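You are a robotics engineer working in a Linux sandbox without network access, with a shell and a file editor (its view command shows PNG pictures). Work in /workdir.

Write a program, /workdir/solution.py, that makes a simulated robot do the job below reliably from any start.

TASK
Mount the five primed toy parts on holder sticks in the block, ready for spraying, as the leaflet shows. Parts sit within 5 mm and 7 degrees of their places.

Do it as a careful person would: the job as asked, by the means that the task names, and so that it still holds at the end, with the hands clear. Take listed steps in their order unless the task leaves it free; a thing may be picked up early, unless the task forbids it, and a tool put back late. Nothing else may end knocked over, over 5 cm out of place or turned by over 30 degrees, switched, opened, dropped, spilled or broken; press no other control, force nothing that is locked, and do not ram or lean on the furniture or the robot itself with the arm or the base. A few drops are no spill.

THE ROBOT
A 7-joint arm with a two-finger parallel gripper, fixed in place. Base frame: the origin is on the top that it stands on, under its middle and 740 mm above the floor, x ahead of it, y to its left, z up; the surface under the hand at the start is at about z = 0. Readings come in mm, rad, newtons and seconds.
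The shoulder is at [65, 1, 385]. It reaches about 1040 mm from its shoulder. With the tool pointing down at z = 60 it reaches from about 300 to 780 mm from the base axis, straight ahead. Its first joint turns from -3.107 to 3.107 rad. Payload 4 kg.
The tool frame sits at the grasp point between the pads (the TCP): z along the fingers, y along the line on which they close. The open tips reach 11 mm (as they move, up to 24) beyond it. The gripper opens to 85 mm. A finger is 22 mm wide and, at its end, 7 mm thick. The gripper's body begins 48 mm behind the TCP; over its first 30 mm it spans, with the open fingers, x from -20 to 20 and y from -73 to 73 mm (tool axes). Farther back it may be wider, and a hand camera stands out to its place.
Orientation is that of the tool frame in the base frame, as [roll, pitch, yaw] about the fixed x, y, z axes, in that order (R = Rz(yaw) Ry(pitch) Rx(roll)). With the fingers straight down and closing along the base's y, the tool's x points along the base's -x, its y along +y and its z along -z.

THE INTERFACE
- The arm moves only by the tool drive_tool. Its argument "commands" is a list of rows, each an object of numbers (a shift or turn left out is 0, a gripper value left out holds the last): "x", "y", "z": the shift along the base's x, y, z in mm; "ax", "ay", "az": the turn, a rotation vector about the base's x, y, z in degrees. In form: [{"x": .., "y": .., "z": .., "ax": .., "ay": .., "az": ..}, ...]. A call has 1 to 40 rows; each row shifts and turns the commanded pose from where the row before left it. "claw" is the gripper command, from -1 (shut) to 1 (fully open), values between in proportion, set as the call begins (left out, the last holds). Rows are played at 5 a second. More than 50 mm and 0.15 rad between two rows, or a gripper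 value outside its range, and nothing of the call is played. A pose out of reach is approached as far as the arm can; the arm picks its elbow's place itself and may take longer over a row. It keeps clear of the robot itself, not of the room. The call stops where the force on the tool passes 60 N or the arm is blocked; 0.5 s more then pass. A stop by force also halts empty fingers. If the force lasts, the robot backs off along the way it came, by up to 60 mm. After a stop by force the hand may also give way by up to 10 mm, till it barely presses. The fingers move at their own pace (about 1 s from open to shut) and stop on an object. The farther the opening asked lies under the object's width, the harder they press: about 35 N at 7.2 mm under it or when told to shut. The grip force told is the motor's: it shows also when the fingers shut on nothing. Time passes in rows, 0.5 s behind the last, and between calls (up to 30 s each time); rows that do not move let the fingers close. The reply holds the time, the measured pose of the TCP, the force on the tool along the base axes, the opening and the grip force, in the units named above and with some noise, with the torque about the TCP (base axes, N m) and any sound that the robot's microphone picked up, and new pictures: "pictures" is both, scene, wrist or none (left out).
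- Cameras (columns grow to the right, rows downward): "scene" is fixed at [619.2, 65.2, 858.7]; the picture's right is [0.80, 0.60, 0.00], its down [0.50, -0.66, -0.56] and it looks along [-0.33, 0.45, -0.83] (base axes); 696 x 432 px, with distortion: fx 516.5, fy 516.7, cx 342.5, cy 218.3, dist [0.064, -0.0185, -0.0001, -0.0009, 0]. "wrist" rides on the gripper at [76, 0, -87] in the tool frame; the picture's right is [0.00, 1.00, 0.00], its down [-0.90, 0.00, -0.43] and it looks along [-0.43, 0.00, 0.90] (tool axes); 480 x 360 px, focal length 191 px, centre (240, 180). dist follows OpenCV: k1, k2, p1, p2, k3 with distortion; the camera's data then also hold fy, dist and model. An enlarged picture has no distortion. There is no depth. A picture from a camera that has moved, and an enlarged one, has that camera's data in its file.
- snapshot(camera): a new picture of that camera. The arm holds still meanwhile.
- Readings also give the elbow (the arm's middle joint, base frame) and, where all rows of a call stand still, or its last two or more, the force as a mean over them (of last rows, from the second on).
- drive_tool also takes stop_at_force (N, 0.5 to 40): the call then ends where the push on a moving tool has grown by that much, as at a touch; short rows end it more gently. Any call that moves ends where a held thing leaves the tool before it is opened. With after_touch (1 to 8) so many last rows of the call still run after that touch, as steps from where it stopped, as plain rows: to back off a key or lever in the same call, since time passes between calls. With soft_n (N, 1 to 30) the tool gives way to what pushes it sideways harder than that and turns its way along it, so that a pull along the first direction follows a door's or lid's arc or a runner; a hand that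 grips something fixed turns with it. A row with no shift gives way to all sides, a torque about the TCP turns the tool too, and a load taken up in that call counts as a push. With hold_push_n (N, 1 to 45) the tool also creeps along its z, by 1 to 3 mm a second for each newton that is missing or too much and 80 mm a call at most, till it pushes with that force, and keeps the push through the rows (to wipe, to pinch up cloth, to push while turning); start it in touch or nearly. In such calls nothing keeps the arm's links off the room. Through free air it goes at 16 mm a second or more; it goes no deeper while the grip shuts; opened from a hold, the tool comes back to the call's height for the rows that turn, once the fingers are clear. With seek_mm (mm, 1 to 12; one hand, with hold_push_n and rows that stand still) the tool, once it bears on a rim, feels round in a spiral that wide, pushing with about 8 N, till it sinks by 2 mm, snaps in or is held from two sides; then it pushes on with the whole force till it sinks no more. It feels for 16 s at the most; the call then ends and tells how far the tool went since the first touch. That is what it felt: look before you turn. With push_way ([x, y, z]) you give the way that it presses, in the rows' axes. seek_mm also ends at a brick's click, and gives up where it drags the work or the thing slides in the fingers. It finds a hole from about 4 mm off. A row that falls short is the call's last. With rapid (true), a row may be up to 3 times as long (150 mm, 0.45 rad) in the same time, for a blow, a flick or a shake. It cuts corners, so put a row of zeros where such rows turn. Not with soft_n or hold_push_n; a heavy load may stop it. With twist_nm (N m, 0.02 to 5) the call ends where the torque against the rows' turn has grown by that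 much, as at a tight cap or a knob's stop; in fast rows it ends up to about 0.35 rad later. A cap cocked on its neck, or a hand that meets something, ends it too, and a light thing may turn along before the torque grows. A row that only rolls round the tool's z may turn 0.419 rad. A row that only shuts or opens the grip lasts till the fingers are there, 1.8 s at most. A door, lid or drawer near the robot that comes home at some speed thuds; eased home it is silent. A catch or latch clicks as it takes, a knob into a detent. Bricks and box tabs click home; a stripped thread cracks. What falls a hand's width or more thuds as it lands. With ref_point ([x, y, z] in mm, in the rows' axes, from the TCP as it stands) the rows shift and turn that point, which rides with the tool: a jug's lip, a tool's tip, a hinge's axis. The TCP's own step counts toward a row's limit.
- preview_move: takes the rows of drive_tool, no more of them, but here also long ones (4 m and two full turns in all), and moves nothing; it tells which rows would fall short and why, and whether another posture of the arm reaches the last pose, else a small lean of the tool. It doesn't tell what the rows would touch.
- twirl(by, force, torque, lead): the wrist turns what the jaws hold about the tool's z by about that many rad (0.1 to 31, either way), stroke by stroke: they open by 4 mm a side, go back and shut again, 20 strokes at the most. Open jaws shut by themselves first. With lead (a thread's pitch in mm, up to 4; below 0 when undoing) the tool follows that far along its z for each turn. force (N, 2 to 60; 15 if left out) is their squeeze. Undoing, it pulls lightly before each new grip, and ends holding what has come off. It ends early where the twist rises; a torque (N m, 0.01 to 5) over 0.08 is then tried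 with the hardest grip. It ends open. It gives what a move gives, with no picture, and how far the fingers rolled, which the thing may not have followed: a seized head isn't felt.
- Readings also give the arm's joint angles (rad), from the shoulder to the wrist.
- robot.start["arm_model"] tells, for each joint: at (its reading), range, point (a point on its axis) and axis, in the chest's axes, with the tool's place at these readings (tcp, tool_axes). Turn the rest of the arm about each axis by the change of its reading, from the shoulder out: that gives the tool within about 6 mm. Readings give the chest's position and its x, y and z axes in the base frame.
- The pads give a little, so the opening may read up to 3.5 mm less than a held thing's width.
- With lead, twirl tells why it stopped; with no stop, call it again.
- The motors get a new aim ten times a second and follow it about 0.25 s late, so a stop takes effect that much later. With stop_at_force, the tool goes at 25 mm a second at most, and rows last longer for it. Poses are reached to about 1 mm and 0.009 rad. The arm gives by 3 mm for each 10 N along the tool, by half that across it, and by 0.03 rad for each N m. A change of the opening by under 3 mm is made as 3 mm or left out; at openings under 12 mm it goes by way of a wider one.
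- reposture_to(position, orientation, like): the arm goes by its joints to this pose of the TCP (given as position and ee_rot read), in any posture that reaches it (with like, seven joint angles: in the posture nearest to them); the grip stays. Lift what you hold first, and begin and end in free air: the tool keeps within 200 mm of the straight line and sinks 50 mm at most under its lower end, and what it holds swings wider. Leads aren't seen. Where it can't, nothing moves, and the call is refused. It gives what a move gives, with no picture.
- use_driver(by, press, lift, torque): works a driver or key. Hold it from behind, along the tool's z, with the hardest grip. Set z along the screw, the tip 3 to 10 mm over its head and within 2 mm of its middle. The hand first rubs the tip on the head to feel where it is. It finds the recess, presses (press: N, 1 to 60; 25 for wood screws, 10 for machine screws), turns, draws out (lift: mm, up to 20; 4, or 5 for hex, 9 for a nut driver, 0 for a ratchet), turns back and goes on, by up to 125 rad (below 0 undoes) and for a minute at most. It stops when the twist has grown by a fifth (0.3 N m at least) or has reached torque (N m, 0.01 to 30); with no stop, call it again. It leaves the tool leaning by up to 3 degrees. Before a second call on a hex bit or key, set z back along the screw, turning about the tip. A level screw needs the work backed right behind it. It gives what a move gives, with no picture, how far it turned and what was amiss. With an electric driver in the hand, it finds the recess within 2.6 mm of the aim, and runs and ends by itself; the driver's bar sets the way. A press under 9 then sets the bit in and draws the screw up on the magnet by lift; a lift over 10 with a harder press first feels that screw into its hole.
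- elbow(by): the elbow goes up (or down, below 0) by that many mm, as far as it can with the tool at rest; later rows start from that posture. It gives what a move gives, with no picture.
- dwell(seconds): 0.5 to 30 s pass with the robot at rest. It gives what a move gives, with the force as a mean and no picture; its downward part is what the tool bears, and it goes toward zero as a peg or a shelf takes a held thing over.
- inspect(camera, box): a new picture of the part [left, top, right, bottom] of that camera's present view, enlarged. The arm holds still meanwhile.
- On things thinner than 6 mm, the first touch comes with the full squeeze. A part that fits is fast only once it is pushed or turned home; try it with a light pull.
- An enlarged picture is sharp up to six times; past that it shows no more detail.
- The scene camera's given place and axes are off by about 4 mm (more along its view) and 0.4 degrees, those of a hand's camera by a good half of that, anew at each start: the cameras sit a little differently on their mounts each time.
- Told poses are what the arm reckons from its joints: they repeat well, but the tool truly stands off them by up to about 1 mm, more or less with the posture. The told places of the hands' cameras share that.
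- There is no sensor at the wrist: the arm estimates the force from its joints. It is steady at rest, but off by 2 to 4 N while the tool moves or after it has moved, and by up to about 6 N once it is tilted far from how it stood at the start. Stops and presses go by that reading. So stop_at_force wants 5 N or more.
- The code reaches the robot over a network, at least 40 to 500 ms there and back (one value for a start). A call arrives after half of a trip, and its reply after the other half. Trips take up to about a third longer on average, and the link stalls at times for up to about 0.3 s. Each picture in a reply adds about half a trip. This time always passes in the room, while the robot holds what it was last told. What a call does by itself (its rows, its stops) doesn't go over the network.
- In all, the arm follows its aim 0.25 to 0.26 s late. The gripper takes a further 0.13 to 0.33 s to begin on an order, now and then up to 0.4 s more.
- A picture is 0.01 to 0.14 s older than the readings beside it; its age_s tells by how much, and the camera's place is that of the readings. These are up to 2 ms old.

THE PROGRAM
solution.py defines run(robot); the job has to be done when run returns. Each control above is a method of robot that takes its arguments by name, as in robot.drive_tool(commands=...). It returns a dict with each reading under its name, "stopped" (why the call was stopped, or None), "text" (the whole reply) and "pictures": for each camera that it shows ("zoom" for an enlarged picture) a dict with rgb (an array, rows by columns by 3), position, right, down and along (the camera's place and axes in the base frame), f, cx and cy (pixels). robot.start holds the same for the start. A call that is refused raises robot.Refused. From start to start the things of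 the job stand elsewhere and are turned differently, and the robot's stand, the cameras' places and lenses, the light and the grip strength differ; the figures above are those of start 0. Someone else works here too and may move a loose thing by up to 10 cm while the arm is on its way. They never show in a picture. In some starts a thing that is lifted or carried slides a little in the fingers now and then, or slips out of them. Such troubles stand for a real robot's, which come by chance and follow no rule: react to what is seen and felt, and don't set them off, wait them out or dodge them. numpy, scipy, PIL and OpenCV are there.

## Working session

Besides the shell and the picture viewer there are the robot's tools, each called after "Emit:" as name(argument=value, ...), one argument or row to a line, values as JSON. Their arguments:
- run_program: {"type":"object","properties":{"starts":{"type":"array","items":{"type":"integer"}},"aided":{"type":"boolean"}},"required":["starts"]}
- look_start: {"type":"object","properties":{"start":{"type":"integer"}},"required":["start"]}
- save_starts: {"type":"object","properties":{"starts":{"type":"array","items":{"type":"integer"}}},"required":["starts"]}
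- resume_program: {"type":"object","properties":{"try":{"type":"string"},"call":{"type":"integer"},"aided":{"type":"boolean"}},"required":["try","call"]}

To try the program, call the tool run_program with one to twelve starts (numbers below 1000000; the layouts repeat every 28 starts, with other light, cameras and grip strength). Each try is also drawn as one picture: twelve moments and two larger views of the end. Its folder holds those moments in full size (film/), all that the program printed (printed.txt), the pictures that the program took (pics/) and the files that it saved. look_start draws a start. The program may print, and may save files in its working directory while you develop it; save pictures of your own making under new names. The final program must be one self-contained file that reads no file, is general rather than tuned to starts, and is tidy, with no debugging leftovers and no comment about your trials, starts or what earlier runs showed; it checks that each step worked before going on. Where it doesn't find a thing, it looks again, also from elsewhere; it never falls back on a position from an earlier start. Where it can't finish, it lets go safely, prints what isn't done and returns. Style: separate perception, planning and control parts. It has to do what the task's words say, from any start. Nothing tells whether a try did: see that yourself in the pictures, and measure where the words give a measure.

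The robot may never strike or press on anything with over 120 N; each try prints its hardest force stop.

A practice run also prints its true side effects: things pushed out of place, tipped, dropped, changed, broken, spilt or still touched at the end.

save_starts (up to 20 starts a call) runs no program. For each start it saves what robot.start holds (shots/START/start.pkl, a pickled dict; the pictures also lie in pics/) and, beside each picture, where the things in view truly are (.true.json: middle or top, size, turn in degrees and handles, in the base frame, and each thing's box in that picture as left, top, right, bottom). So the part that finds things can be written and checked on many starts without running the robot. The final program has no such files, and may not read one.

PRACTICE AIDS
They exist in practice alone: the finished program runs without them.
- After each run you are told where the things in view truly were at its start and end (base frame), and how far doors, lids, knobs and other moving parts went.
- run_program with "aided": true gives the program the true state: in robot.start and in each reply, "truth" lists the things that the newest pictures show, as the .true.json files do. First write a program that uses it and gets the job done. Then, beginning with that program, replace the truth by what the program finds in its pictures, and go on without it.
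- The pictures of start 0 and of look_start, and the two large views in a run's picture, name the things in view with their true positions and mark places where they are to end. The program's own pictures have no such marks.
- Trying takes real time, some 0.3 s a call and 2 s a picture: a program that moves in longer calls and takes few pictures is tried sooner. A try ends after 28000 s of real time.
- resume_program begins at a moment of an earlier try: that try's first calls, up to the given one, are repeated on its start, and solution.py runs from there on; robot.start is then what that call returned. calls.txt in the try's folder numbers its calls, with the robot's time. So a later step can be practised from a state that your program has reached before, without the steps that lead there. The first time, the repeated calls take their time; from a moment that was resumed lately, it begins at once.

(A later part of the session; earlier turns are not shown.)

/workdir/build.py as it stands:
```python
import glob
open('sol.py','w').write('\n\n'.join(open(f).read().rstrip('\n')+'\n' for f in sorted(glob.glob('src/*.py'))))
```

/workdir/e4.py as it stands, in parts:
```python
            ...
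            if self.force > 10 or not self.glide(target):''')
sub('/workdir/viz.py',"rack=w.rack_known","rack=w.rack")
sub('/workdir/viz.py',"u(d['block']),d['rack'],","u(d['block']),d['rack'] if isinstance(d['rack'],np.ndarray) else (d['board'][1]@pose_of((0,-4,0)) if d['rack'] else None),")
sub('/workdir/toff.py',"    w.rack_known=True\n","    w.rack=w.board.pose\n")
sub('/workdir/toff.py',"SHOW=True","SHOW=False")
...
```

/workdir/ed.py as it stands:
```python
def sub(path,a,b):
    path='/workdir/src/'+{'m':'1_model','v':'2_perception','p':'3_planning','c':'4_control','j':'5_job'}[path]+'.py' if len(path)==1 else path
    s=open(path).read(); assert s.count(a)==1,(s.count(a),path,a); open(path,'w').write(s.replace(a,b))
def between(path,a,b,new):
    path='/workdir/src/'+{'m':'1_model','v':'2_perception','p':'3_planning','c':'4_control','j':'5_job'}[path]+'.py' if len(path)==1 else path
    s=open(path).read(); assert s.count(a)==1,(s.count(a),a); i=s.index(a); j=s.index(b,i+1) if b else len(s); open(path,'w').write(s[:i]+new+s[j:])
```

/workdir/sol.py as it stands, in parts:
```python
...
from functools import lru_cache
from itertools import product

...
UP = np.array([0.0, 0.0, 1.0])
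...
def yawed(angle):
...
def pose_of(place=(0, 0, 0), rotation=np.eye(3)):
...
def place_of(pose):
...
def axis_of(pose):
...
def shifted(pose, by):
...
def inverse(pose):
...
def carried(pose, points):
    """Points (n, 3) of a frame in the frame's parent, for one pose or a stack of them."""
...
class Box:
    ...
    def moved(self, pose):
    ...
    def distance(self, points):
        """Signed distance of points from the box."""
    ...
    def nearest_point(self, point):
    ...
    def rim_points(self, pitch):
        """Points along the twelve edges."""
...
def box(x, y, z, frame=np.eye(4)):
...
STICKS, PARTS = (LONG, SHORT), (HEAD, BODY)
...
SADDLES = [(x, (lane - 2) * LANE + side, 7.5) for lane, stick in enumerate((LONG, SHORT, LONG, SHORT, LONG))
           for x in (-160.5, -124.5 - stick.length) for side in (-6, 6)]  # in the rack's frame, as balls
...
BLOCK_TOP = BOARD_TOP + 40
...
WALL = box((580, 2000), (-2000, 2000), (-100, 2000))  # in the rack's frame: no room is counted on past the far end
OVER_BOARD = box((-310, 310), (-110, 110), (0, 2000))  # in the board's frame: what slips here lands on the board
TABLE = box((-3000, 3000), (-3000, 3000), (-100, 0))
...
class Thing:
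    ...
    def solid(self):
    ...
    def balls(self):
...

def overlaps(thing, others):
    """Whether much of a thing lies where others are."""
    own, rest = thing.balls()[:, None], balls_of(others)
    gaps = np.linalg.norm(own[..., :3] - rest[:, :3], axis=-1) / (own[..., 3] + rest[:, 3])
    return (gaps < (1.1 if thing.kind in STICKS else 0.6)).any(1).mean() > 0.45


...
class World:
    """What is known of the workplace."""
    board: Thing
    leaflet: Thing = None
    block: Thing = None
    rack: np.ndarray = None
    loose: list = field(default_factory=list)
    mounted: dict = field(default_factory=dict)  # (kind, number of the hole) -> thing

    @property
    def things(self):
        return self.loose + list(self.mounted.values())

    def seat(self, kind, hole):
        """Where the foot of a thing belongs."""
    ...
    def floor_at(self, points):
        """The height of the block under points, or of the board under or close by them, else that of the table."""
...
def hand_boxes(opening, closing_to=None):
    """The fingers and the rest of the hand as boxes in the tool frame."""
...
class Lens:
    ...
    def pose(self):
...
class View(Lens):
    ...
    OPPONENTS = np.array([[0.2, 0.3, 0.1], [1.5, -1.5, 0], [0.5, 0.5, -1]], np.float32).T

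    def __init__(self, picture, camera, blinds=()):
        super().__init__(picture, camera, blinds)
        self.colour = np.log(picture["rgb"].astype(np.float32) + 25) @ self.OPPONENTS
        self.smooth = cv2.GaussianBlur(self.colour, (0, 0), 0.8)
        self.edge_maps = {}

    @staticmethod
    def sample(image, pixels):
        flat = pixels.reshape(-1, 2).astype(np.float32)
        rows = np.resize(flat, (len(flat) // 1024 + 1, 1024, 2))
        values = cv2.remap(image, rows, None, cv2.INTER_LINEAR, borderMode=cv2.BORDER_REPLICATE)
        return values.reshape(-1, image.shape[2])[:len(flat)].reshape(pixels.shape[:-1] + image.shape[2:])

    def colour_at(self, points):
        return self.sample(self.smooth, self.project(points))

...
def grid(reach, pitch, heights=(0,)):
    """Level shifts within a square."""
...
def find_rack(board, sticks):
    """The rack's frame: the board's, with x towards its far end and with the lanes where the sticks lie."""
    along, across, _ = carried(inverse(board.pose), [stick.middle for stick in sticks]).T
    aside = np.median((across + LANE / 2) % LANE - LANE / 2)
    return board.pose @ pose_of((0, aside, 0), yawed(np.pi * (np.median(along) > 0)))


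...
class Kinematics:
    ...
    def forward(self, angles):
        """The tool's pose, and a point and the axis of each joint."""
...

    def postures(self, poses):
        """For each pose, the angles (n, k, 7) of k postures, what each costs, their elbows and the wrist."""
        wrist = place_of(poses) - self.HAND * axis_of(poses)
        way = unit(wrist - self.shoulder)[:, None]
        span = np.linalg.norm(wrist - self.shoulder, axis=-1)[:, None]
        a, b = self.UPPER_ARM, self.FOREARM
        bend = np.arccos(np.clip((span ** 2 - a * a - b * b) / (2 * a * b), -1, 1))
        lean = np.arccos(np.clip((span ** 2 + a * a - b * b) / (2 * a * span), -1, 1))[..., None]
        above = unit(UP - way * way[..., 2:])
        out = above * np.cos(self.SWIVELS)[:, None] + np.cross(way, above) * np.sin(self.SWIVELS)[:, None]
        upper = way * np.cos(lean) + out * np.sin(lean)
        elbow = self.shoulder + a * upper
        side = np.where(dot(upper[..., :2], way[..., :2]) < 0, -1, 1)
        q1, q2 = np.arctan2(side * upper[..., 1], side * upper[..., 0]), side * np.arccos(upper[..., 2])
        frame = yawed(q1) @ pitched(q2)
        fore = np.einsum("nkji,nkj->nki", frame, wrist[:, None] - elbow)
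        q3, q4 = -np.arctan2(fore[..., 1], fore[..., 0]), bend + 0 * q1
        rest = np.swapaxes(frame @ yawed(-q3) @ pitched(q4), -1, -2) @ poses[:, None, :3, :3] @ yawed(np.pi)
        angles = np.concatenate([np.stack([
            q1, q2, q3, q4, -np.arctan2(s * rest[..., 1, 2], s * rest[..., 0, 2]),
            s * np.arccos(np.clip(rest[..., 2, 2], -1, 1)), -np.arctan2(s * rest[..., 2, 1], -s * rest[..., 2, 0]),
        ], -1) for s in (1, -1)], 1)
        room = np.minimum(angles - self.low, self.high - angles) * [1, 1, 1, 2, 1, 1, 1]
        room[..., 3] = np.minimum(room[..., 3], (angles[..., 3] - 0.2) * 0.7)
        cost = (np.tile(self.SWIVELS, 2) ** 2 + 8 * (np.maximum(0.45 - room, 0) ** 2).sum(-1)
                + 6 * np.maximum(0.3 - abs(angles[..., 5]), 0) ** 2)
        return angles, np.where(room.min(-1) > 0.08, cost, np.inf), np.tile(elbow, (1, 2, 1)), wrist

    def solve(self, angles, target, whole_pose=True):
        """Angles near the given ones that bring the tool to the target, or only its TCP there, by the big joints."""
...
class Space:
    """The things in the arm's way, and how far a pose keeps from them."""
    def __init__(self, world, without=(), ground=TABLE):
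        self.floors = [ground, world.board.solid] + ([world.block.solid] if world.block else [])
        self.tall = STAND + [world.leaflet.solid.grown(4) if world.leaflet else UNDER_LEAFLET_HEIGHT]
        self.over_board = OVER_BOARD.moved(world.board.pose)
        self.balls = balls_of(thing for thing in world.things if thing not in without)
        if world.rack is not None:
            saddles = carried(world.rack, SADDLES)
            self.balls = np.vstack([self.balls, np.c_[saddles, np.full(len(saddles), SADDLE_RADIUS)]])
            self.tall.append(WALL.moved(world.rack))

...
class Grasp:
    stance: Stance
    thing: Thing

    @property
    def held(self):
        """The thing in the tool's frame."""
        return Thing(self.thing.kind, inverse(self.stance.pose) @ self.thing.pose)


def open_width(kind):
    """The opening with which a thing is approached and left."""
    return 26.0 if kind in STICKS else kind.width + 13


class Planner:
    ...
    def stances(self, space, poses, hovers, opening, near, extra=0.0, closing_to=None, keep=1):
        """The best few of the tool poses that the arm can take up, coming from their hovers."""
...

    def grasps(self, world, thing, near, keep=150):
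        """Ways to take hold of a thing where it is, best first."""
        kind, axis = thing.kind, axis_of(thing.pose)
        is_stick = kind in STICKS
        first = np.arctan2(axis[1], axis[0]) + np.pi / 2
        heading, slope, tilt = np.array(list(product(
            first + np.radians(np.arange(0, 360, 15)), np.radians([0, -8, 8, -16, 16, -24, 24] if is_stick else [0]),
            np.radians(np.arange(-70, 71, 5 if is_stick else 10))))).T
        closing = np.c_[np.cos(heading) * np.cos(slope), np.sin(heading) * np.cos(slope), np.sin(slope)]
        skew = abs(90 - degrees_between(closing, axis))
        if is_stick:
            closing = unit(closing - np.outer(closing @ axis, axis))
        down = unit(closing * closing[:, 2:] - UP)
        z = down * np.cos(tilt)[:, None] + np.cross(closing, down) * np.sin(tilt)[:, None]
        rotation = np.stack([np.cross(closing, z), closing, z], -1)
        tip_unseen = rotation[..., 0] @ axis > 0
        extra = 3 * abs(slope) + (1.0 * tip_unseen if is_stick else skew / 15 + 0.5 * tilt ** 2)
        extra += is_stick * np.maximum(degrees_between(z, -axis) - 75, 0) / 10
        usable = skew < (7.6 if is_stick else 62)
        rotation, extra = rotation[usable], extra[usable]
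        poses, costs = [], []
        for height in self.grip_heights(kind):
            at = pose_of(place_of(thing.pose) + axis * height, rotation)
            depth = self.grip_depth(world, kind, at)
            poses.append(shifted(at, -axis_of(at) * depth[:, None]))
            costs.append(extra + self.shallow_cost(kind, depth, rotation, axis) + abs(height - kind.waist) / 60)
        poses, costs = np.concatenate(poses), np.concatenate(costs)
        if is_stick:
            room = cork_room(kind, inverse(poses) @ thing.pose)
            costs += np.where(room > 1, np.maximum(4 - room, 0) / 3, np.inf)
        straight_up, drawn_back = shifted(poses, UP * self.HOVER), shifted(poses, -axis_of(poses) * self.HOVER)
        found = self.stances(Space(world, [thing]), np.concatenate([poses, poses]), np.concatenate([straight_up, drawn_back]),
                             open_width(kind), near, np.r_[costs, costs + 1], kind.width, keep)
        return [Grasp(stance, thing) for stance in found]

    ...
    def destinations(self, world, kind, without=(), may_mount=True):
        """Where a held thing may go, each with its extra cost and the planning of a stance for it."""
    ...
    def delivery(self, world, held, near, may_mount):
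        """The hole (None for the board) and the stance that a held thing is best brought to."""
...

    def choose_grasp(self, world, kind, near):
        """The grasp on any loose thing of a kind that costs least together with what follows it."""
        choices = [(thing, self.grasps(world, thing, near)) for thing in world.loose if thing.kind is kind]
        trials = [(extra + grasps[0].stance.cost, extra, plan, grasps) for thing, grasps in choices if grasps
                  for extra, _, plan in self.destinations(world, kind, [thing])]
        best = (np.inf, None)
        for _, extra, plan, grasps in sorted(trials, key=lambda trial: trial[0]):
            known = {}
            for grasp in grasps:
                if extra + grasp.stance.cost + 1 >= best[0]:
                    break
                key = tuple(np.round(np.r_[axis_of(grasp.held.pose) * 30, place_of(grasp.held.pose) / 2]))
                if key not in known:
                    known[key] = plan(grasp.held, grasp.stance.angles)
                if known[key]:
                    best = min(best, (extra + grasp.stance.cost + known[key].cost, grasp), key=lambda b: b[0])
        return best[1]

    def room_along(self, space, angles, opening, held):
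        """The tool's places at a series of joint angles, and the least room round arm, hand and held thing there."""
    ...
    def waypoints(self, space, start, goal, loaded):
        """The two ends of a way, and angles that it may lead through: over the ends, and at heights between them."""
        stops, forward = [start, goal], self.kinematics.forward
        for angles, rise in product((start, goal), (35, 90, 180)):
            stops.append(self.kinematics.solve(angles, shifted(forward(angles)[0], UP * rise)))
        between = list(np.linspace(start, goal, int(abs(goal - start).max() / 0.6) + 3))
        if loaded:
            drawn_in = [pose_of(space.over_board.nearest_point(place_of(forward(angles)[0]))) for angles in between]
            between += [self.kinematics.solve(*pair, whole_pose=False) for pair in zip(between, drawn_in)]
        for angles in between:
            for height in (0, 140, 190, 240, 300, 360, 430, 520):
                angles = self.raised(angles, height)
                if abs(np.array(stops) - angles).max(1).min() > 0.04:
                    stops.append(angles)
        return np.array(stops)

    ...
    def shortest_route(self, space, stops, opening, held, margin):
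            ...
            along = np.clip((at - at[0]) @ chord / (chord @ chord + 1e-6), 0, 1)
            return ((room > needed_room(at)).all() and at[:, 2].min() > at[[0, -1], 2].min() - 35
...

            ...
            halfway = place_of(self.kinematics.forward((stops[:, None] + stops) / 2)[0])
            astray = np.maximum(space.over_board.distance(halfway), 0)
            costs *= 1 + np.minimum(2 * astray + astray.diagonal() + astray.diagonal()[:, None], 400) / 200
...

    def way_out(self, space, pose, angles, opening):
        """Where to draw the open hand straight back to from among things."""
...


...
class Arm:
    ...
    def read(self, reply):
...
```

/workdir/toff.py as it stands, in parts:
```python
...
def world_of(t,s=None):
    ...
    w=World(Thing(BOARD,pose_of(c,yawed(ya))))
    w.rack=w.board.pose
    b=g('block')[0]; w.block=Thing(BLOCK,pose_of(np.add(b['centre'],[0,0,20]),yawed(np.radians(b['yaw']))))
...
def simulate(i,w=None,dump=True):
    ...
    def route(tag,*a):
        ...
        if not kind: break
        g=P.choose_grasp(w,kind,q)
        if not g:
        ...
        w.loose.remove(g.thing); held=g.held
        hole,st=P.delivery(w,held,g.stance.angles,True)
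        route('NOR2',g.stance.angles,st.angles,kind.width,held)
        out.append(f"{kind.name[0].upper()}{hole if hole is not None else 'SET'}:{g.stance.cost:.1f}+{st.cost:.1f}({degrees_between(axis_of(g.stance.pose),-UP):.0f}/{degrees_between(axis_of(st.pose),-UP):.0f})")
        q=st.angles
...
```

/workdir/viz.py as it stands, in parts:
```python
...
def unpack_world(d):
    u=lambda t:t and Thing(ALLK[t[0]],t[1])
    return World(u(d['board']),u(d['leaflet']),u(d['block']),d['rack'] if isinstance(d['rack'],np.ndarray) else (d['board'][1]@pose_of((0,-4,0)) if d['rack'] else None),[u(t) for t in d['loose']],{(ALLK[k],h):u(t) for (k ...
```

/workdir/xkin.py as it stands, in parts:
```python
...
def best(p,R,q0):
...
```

```bash
cd /workdir; for r in runs/02[2-7]*; do n=$(grep -c "left the fingers" $r/log.txt 2>/dev/null); echo "$r $n $(tail -1 $r/printed.txt | cut -c1-200)"; done; for r in 025_start54 026_start20 027_start2 027_start7; do echo == $r; grep -B4 "PRINT Trouble: the .* has left" runs/$r/log.txt | grep -v "^--" | cut -c1-190 | grep -E "left the|drive_tool|reposture|INJECT"; done
```

```text
runs/022_start34 0 Trouble: the head doesn't go onto its seat; Trouble: it found no way there; nothing moved; Trouble: it found no way there; nothing moved; Trouble: it found no way there; nothing moved; Trouble: no pos
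runs/022_start36 0 Trouble: a head isn't where it was; Trouble: the seat of the head isn't where it was; Trouble: the seat of the head isn't where it was; Trouble: the seat of the head isn't where it was; Not mounted: 1
runs/022_start40 0 Trouble: no pose of the arm is free for the next step; Trouble: no pose of the arm is free for the next step; Trouble: no pose of the arm is free for the next step; Trouble: no pose of the arm is free
runs/022_start43 0 All five parts are mounted. [757s]
runs/023_start6  130 130
runs/024_start40  75 76
runs/025_start28 0 Trouble: a head isn't where it was; All five parts are mounted. [647s]
runs/025_start29 0 A head sits askew.; All five parts are mounted. [864s]
runs/025_start54 1 Trouble: the short stick has left the fingers; Trouble: the grip on the short stick failed at an opening of 18 mm; Trouble: the grip on the short stick failed at an opening of 18 mm; Trouble: the grip
runs/025_start62 0 Trouble: the head doesn't go onto its seat; All five parts are mounted. [692s]
runs/025_start64 0 Trouble: the long stick isn't seen on its seat; Not all things are in sight.; A head sits askew.; Not all things are in sight.; Not mounted: 2 x long stick, 2 x head [828s]
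runs/025_start68 0 All five parts are mounted. [743s]
runs/026_start13 0 All five parts are mounted. [805s]
runs/026_start20 3 Trouble: the long stick has left the fingers; Not all things are in sight.; Trouble: the short stick has left the fingers; Not all things are in sight.; Trouble: the grip on the short stick failed at 
runs/027_start2 3 Trouble: the long stick has left the fingers; Trouble: the long stick has left the fingers; Not all things are in sight.; Trouble: the long stick has left the fingers; Not all things are in sight.; No
runs/027_start7 4 Trouble: the long stick has left the fingers; Trouble: the long stick has left the fingers; Trouble: the long stick doesn't go onto its seat; Trouble: a body isn't where it was; Trouble: the short sti
== 025_start54
  349    #194 drive_tool t302 [285.5, 91.5, 37.7] open 7.7 F [-0.1, 1.3, -2.1]  
  357    #199 reposture_to t309 [297.6, 104.0, 120.4] open 0.0 F [-1.2, 1.5, -3.9] the held thing left the tool; the commanded pose is now the measured o stopped: the held thing left the too
  357 PRINT Trouble: the short stick has left the fingers
== 026_start20
  103    #47 drive_tool t107 [385.6, 242.4, 38.0] open 7.6 F [-1.5, 1.6, -0.2]  
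  106    #49 drive_tool t110 [385.1, 242.9, 103.4] open 0.0 F [-0.1, 0.4, 0.2] stopped in row 4: the held thing left the tool; the commanded pose is  
  106 PRINT Trouble: the long stick has left the fingers
  391    #194 drive_tool t344 [337.6, 276.3, 40.9] open 7.6 F [-0.2, -0.4, -0.1]  
  395    #196 drive_tool t347 [338.3, 276.7, 106.4] open 0.0 F [-0.3, 0.4, 0.0] stopped in row 4: the held thing left the tool; the commanded pose is  
  395 PRINT Trouble: the short stick has left the fingers
 1118    #513 drive_tool t905 [166.0, 499.4, 105.3] open 39.9 F [-0.5, 0.8, -2.8]  stops so far: 1, the hardest at 60 N
 1125    #516 reposture_to t910 [172.8, 600.6, 168.0] open 22.4 F [0.2, 1.2, 1.3] the held thing left the tool; the commanded pose is now the measured o stops so far: 1, the hardest at 60 N 
 1125 PRINT Trouble: the body has left the fingers
== 027_start2
  146 INJECT DROP ('seat', (12, -15, -40))
  148    #57 drive_tool t153 [407.1, 539.5, 126.2] open 7.6 F [-4.3, -5.0, 17.9]  
  151    #58 drive_tool t154 [407.2, 539.8, 126.2] open 26.5 F [-0.6, -0.5, 2.0]  
  152    #59 drive_tool t156 [407.2, 539.8, 126.2] open 0.0 F [-0.5, -0.5, 1.8]  
  152 PRINT Trouble: the long stick has left the fingers
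  220    #87 drive_tool t224 [527.9, 237.0, 39.8] open 7.6 F [-2.0, 0.6, 1.9]  
  223    #89 drive_tool t226 [527.5, 237.5, 104.1] open 0.0 F [-1.3, 0.6, 2.7] stopped in row 4: the held thing left the tool; the commanded pose is  
  223 PRINT Trouble: the long stick has left the fingers
  561 INJECT DROP ('pick', (0, 20, -30))
  564    #171 drive_tool t488 [335.9, 269.5, 74.0] open 26.5 F [-1.5, 0.0, 1.3]  
  565    #172 drive_tool t489 [335.9, 269.5, 74.0] open 0.0 F [-1.5, 0.0, 1.2]  
  565 PRINT Trouble: the long stick has left the fingers
== 027_start7
  116 INJECT DROP ('seat', (12, -15, -40))
  119    #53 drive_tool t115 [464.4, 246.3, 129.9] open 7.7 F [-1.6, 2.4, 19.2]  
  122    #54 drive_tool t117 [464.3, 246.0, 129.8] open 26.4 F [2.3, 0.6, -1.1]  
  123    #55 drive_tool t118 [464.3, 246.1, 129.8] open 0.0 F [2.3, 0.6, -1.1]  
  123 PRINT Trouble: the long stick has left the fingers
  227 INJECT DROP ('pick', (0, 20, -30))
  230    #126 drive_tool t217 [336.3, 108.4, 73.5] open 26.4 F [2.1, 0.4, -0.1]  heard: thud
  230    #127 drive_tool t218 [336.3, 108.4, 73.5] open 0.0 F [2.0, 0.4, -0.1]  
  230 PRINT Trouble: the long stick has left the fingers
  676    #380 drive_tool t578 [474.4, 124.6, 42.2] open 7.7 F [0.6, -0.4, -0.2]  
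  678    #382 drive_tool t581 [475.0, 125.2, 107.1] open 0.0 F [1.4, -0.5, -0.8] stopped in row 4: the held thing left the tool; the commanded pose is  
  678 PRINT Trouble: the short stick has left the fingers
  851 INJECT DROP ('seat', (18, 0, -30))
  855    #505 drive_tool t736 [369.5, 231.2, 146.5] open 53.9 F [0.4, -0.1, -1.2]  
  858    #506 drive_tool t737 [369.5, 231.2, 146.5] open 0.0 F [0.3, -0.1, -1.2]  
  858 PRINT Trouble: the body has left the fingers
```

```bash
cd /workdir; rm -rf src_bak5; cp -r src src_bak5; cat > e1.py <<'EOF'
from ed import *
# --- model
sub('m',"OVER_BOARD = box((-310, 310), (-110, 110), (0, 2000))  # in the board's frame: what slips here lands on the board",
 "MID_BOARD = box((-260, 260), (-35, 35), (0, 2000))  # in the board's frame: loads are kept near here, away from the edges")
sub('m',"    rack: np.ndarray = None\n","    rack: np.ndarray = None  # in the board's frame\n")
sub('m','''def overlaps(thing, others):''','''def gap_between(thing, other):
    own, rest = thing.balls()[:, None], other.balls()
    return (np.linalg.norm(own[..., :3] - rest[:, :3], axis=-1) - own[..., 3] - rest[:, 3]).min()


def overlaps(thing, others):''')
sub('v',"    return board.pose @ pose_of((0, aside, 0), yawed(np.pi * (np.median(along) > 0)))","    return pose_of((0, aside, 0), yawed(np.pi * (np.median(along) > 0)))")
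sub('v',"The rack's frame: the board's, with x towards its far end and with the lanes where the sticks lie.","The rack's frame in the board's: with x towards the far end, and with the lanes where the sticks lie.")
# --- planning
sub('p',"        self.over_board = OVER_BOARD.moved(world.board.pose)","        self.mid_board = MID_BOARD.moved(world.board.pose)")
sub('p',"            saddles = carried(world.rack, SADDLES)\n","            rack = world.board.pose @ world.rack\n            saddles = carried(rack, SADDLES)\n")
sub('p',"WALL.moved(world.rack)","WALL.moved(rack)")
sub('p',"space.over_board.nearest_point","space.mid_board.nearest_point")
sub('p',"space.over_board.distance","space.mid_board.distance")
sub('p','''    def way_out(self, space, pose, angles, opening):''','''    def lift_off(self, world, held, angles, lift):
        """The shift that lifts a load, and takes it as far in from the board's edge as there is room."""
        space, tool = Space(world), self.kinematics.forward(angles)[0]
        lifted = carried(tool, [held.middle])[0] + lift
        inward = space.mid_board.nearest_point(lifted) - lifted
        for share in (1, 0.7, 0.4):
            goals, path = shifted(tool, np.outer(np.linspace(0, 1, 16), lift + share * inward)), [angles]
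            for goal in goals[1:]:
                path.append(self.kinematics.solve(path[-1], goal))
            places, rooms = self.room_along(space, np.array(path), held.kind.width, held)
            below = (lifted + share * inward) * [1, 1, 0] + UP * BLOCK_TOP
            if (abs(places - place_of(goals)).max() < 1 and self.kinematics.leeway(path[-1]).min() > 0.15
                    and rooms.min() > min(rooms[0] - 1, 6) and rooms[-1] > 10 and world.block.solid.distance(below) > 25):
                return lift + share * inward
        return lift

    def way_out(self, space, pose, angles, opening):''')
sub('p','''    def postures(self, poses):''','''    def leeway(self, angles):
        return np.minimum(angles - self.low, self.high - angles)

    def postures(self, poses):''')
sub('p',"room = np.minimum(angles - self.low, self.high - angles) * [1, 1, 1, 2, 1, 1, 1]","room = self.leeway(angles) * [1, 1, 1, 2, 1, 1, 1]")
# grasps in clutter
sub('p','''    stance: Stance
    thing: Thing
''','''    stance: Stance
    thing: Thing
    opening: float
''')
sub('p','''def open_width(kind):
    """The opening with which a thing is approached and left."""
    return 26.0 if kind in STICKS else kind.width + 13
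''','''def open_width(kind, tight=False):
    """The opening with which a thing is approached and left."""
    return kind.width + (7 if tight else 18 if kind in STICKS else 13)
''')
sub('p','''    def grasps(self, world, thing, near, keep=150):
        """Ways to take hold of a thing where it is, best first."""
        kind, axis = thing.kind, axis_of(thing.pose)
        is_stick = kind in STICKS
''','''    def grasps(self, world, thing, near, tight):
        """Ways to take hold of a thing where it is, best first. Tight ones open less, and grip a rod anywhere."""
        kind, axis = thing.kind, axis_of(thing.pose)
        is_stick, opening = kind in STICKS, open_width(kind, tight)
''')
sub('p',"for height in self.grip_heights(kind):","for height in self.grip_heights(kind, tight):")
sub('p',"depth = self.grip_depth(world, kind, at)","depth = self.grip_depth(world, kind, at, opening)")
between('p',"        straight_up, drawn_back = shifted","    @staticmethod\n    def shallow_cost",'''        poses, costs = poses[np.isfinite(costs)], costs[np.isfinite(costs)]
        hovers = np.concatenate([shifted(poses, UP * self.HOVER), shifted(poses, -axis_of(poses) * self.HOVER)])
        found = self.stances(Space(world, [thing]), np.concatenate([poses, poses]), hovers, opening, near,
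                             np.r_[costs, costs + 1], kind.width, keep=150)
        return [Grasp(stance, thing, opening) for stance in found]

    @staticmethod
    def grip_heights(kind, tight):
        if kind in PARTS:
            return [kind.waist]
        return np.arange(3, kind.length - 28, 5) if tight else kind.waist + np.array([-24, -12, -6, -3, 0, 3, 7])

    @staticmethod
    def grip_depth(world, kind, at, opening):
        """How far beyond the TCP the gripped spot lies when the fingers reach as deep as the floor lets them."""
        fingers, _ = hand_boxes(opening, kind.width)
        corners = carried(at, np.vstack([b.rim_points(100) for b in fingers]))
        too_low = world.floor_at(corners) + (2.0 if kind in STICKS else 3.5) - corners[..., 2]
        return np.maximum(too_low.max(-1) / -axis_of(at)[:, 2], 8.0)

''')
between('p',"    def choose_grasp(self","        best = (np.inf, None)\n        for _, extra, plan, grasps",'''    def choose_grasp(self, world, things, near, may_mount=True, tight=False):
        """The grasp on any of the things that costs least together with what follows it."""
        choices = [(thing, self.grasps(world, thing, near, tight)) for thing in things]
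        trials = [(extra + grasps[0].stance.cost, extra, plan, grasps) for thing, grasps in choices if grasps
                  for extra, _, plan in self.destinations(world, thing.kind, [thing], may_mount)]
''')
sub('p',"        return best[1]\n","        return best[1] if best[1] or tight else self.choose_grasp(world, things, near, may_mount, tight=True)\n")
EOF
python3 e1.py && python3 build.py && sed -i 's/w.rack=w.board.pose/w.rack=np.eye(4)/; s/g=P.choose_grasp(w,kind,q)/g=P.choose_grasp(w,[t for t in w.loose if t.kind is kind],q)/' toff.py && python3 - <<'EOF'
s=open('/workdir/toff.py').read()
s=s.replace("""        hole,st=P.delivery(w,held,g.stance.angles,True)
        route('NOR2',g.stance.angles,st.angles,kind.width,held)
""","""        q0=K.solve(g.stance.angles,shifted(g.stance.pose,UP*12)); lift=place_of(g.stance.hover)-place_of(g.stance.pose)-UP*2
        sh=P.lift_off(w,held,q0,lift); q1=K.solve(q0,shifted(g.stance.pose,UP*12+sh))
        yy=lambda p:carried(inverse(w.board.pose),[p])[0][1]
        out.append(f'y{yy(g.thing.middle):.0f}>{yy(g.thing.middle+sh):.0f}')
        hole,st=P.delivery(w,held,q1,True)
        r=route('NOR2',q1,st.angles,kind.width,held)
        if r:
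            pts=np.concatenate([np.linspace(a,b,12) for a,b in zip([q1]+r,r)]); pp=place_of(K.forward(pts)[0]); out.append(f'<{len(r)},{max(abs(yy(p)) for p in pp):.0f},{pp[:,2].max():.0f}>')
""")
open('/workdir/toff.py','w').write(s)
s=open('/workdir/viz.py').read()
s=s.replace("d['rack'] if isinstance(d['rack'],np.ndarray) else (d['board'][1]@pose_of((0,-4,0)) if d['rack'] else None)","(d['rack'] if abs(d['rack'][:3,3]).max()<30 else inverse(d['board'][1])@d['rack']) if isinstance(d['rack'],np.ndarray) else (pose_of((0,-4,0)) if d['rack'] else None)")
open('/workdir/viz.py','w').write(s)
EOF
export OMP_NUM_THREADS=1; (python3 toff.py 2 20 > o1.txt 2>&1 &) ; python3 toff.py 7 13; sleep 20; cat o1.txt
```

```text
7 40s y-96>-35 <2,37,190> L2:0.6+0.8(35/55) y-0>-0 <3,44,360> L1:0.9+1.0(35/55) y96>35 <4,109,360> L0:0.8+0.9(40/50) y48>35 <4,61,190> S1:1.1+3.1(45/45) y-48>-35 <3,72,198> S0:1.0+3.1(30/60) y-123>-35 <2,38,300> B1:0.4+0.6(0/0) y86>35 <2,71,240> B0:0.3+1.1(10/10) y70>35 <2,39,211> H2:0.2+0.1(0/0) y-110>-35 <2,35,211> H1:0.2+0.2(0/0) y-65>-35 <1,103,213> H0:0.5+0.4(20/20)
13 36s y-96>-35 <2,65,254> L2:1.3+0.8(35/55) y0>0 <2,44,190> L1:1.2+0.7(45/45) y96>35 <2,64,191> L0:5.0+0.5(65/25) y-49>-35 <2,40,140> S1:2.6+1.0(50/40) y47>47 <4,45,240> S0:3.3+2.9(36/55) y-101>-55 <1,55,173> B1:0.3+0.2(0/0) y-21>-21 <3,56,190> B0:0.5+1.3(30/30) y-22>-22 <2,58,212> H2:0.3+0.2(10/10) y-54>-41 <2,76,520> H1:0.5+0.4(20/20) y-105>-35 <2,54,300> H0:1.6+0.8(30/30)
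2 22s y-0>-0 <2,53,190> L2:1.0+0.8(35/55) y-95>-35 <2,51,190> L1:0.7+0.7(40/50) y96>35 <3,54,190> L0:0.9+1.3(25/65) y-47>-35 <3,46,140> S1:0.9+1.8(30/60) y49>35 <2,35,138> S0:1.4+1.7(35/55) y137>137 <3,137,240> B1:0.8+0.2(0/0) y44>35 <2,37,240> B0:0.8+1.2(40/40) y140>140 <2,140,211> H2:0.4+0.1(0/0) y-73>-58 <2,59,240> H1:0.3+0.4(0/0) y-107>-35 <2,54,300> H0:1.7+0.8(50/50)
20 39s y-96>-72 <3,72,240> L2:1.2+0.8(35/55) y-0>-0 <3,40,203> L1:3.0+1.1(36/55) y96>35 <5,77,226> L0:5.2+2.2(13/80) y-48>-35 <3,76,240> S1:1.3+2.5(25/65) y48>35 <2,32,309> S0:4.0+2.3(21/70) y127>35 <3,62,240> B1:0.6+0.9(10/10) y145>145 <2,146,300> B0:0.3+1.4(10/10) y114>35 <1,64,212> H2:0.2+0.3(10/10) y10>10 <2,19,213> H1:0.8+0.9(30/30) y-114>-35 <3,56,303> H0:1.1+1.1(40/40)
```

```bash
cd /workdir; cat > e2.py <<'EOF'
from ed import *
sub('m',"MID_BOARD = box((-260, 260), (-35, 35), (0, 2000))  # in the board's frame: loads are kept near here, away from the edges",
 "MID_BOARD = box((-260, 260), (-35, 35), (0, 200))  # in the board's frame: loads keep near here, away from the edges")
between('p',"    def lift_off(self","    def way_out(self",'''    def lift_off(self, world, held, angles, lift):
        """The shift that lifts a load and, where there is room, takes it in from the edges, though not over the block."""
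        space, tool = Space(world), self.kinematics.forward(angles)[0]
        middle = carried(tool, [held.middle])[0]
        shifts = lift + grid(120, 20) @ world.board.pose[:3, :3].T
        costs = np.maximum(space.mid_board.distance(middle + shifts), 0) + 0.3 * np.linalg.norm(shifts - lift, axis=1)
        to_beat = costs[len(costs) // 2]
        costs[world.block.solid.distance((middle + shifts) * [1, 1, 0] + UP * BLOCK_TOP) < 25] = np.inf
        for i in np.argsort(costs)[:min((costs < to_beat).sum(), 20)]:
            goals = shifted(tool, np.outer(np.linspace(0, 1, 16), shifts[i]))
            path = np.array(list(accumulate(goals[1:], self.kinematics.solve, initial=angles)))
            places, rooms = self.room_along(space, path, held.kind.width, held)
            if (abs(places - place_of(goals)).max() < 1 and self.kinematics.leeway(path[-1]).min() > 0.15
                    and rooms.min() > min(rooms[0] - 1, 6) and rooms[-1] > 10):
                return shifts[i]
        return lift

''')
sub('m',"from itertools import product","from itertools import accumulate, product")
EOF
python3 e2.py && python3 build.py; export OMP_NUM_THREADS=1; (python3 toff.py 2 20 > o1.txt 2>&1 &) ; python3 toff.py 7 13; sleep 20; cat o1.txt; cat shots/20/pics/000_scene.true.json | head -c 600
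```

```text
7 42s y-96>-36 <2,37,190> L2:0.6+0.8(35/55) y-0>-0 <3,58,262> L1:0.9+1.0(35/55) y96>36 <4,109,251> L0:0.8+0.9(40/50) y48>28 <4,51,190> S1:1.1+3.1(45/45) y-48>-28 <2,72,190> S0:1.0+3.1(30/60) y-123>-23 <3,24,208> B1:0.4+0.6(0/0) y86>26 <2,71,240> B0:0.3+1.1(10/10) y70>30 <2,39,211> H2:0.2+0.1(0/0) y-110>-30 <2,30,211> H1:0.2+0.2(0/0) y-65>-25 <1,104,213> H0:0.5+0.4(20/20)
13 37s y-96>-36 <3,65,193> L2:1.3+0.8(35/55) y0>0 <2,44,190> L1:1.2+0.7(45/45) y96>36 <2,64,191> L0:5.0+0.5(65/25) y-49>-29 <2,34,140> S1:2.6+1.0(50/40) y47>27 <4,45,213> S0:3.3+2.9(36/55) y-101>-41 <2,41,190> B1:0.3+0.2(0/0) y-21>-21 <3,56,190> B0:0.5+1.3(30/30) y-22>-22 <2,58,212> H2:0.3+0.2(10/10) y-54>-54 <2,59,213> H1:0.5+0.4(20/20) y-105>-25 <3,54,240> H0:1.6+0.8(30/30)
2 24s y-0>-0 <2,53,190> L2:1.0+0.8(35/55) y-95>-35 <2,51,190> L1:0.7+0.7(40/50) y96>36 <3,55,190> L0:0.9+1.3(25/65) y-47>-27 <3,43,140> S1:0.9+1.9(30/60) y49>29 <2,29,137> S0:1.4+1.7(35/55) y137>117 <3,117,208> B1:0.8+0.2(0/0) y44>24 <2,25,240> B0:0.8+1.2(40/40) y140>120 <2,120,240> H2:0.4+0.1(0/0) y-73>-53 <2,59,211> H1:0.3+0.5(0/0) y-107>-27 <3,54,246> H0:1.7+0.8(50/50)
20 40s y-96>-36 <3,67,190> L2:1.2+0.8(35/55) y-0>-0 <3,40,203> L1:3.0+1.1(36/55) y96>36 <4,108,199> L0:5.2+2.2(13/80) y-48>-28 <4,76,190> S1:1.3+2.5(25/65) y48>28 <2,65,240> S0:4.0+2.3(21/70) y127>27 <3,62,240> B1:0.6+0.9(10/10) y145>25 <2,26,174> B0:0.3+1.4(10/10) y114>34 <1,64,212> H2:0.2+0.3(10/10) y10>10 <2,18,213> H1:0.8+0.9(30/30) y-114>-34 <4,56,240> H0:1.1+1.1(40/40)
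{"time_s": 0.0, "things": [{"name": "stick block", "centre": [316.0, 430.0, 32.0], "size": [210.0, 90.0, 40.0], "yaw": 35.0, "tilt": 0, "foot_top_z": [12.0, 52.0], "box": [252, 229, 362, 299]}, {"name": "long holder stick", "centre": [386.0, 256.0, 25.0], "size": [18.0, 18.0, 120.0], "yaw": 179.0, "tilt": 90, "foot_top_z": [14.0, 36.0], "box": [295, 324, 322, 386]}, {"name": "long holder stick", "centre": [290.0, 257.0, 25.0], "size": [18.0, 18.0, 120.0], "yaw": 179.0, "tilt": 90, "foot_top_z": [14.0, 36.0], "box": [247, 309, 277, 369]}, {"name": "long holder stick", "centre": [194.0, 258.0, 2
```

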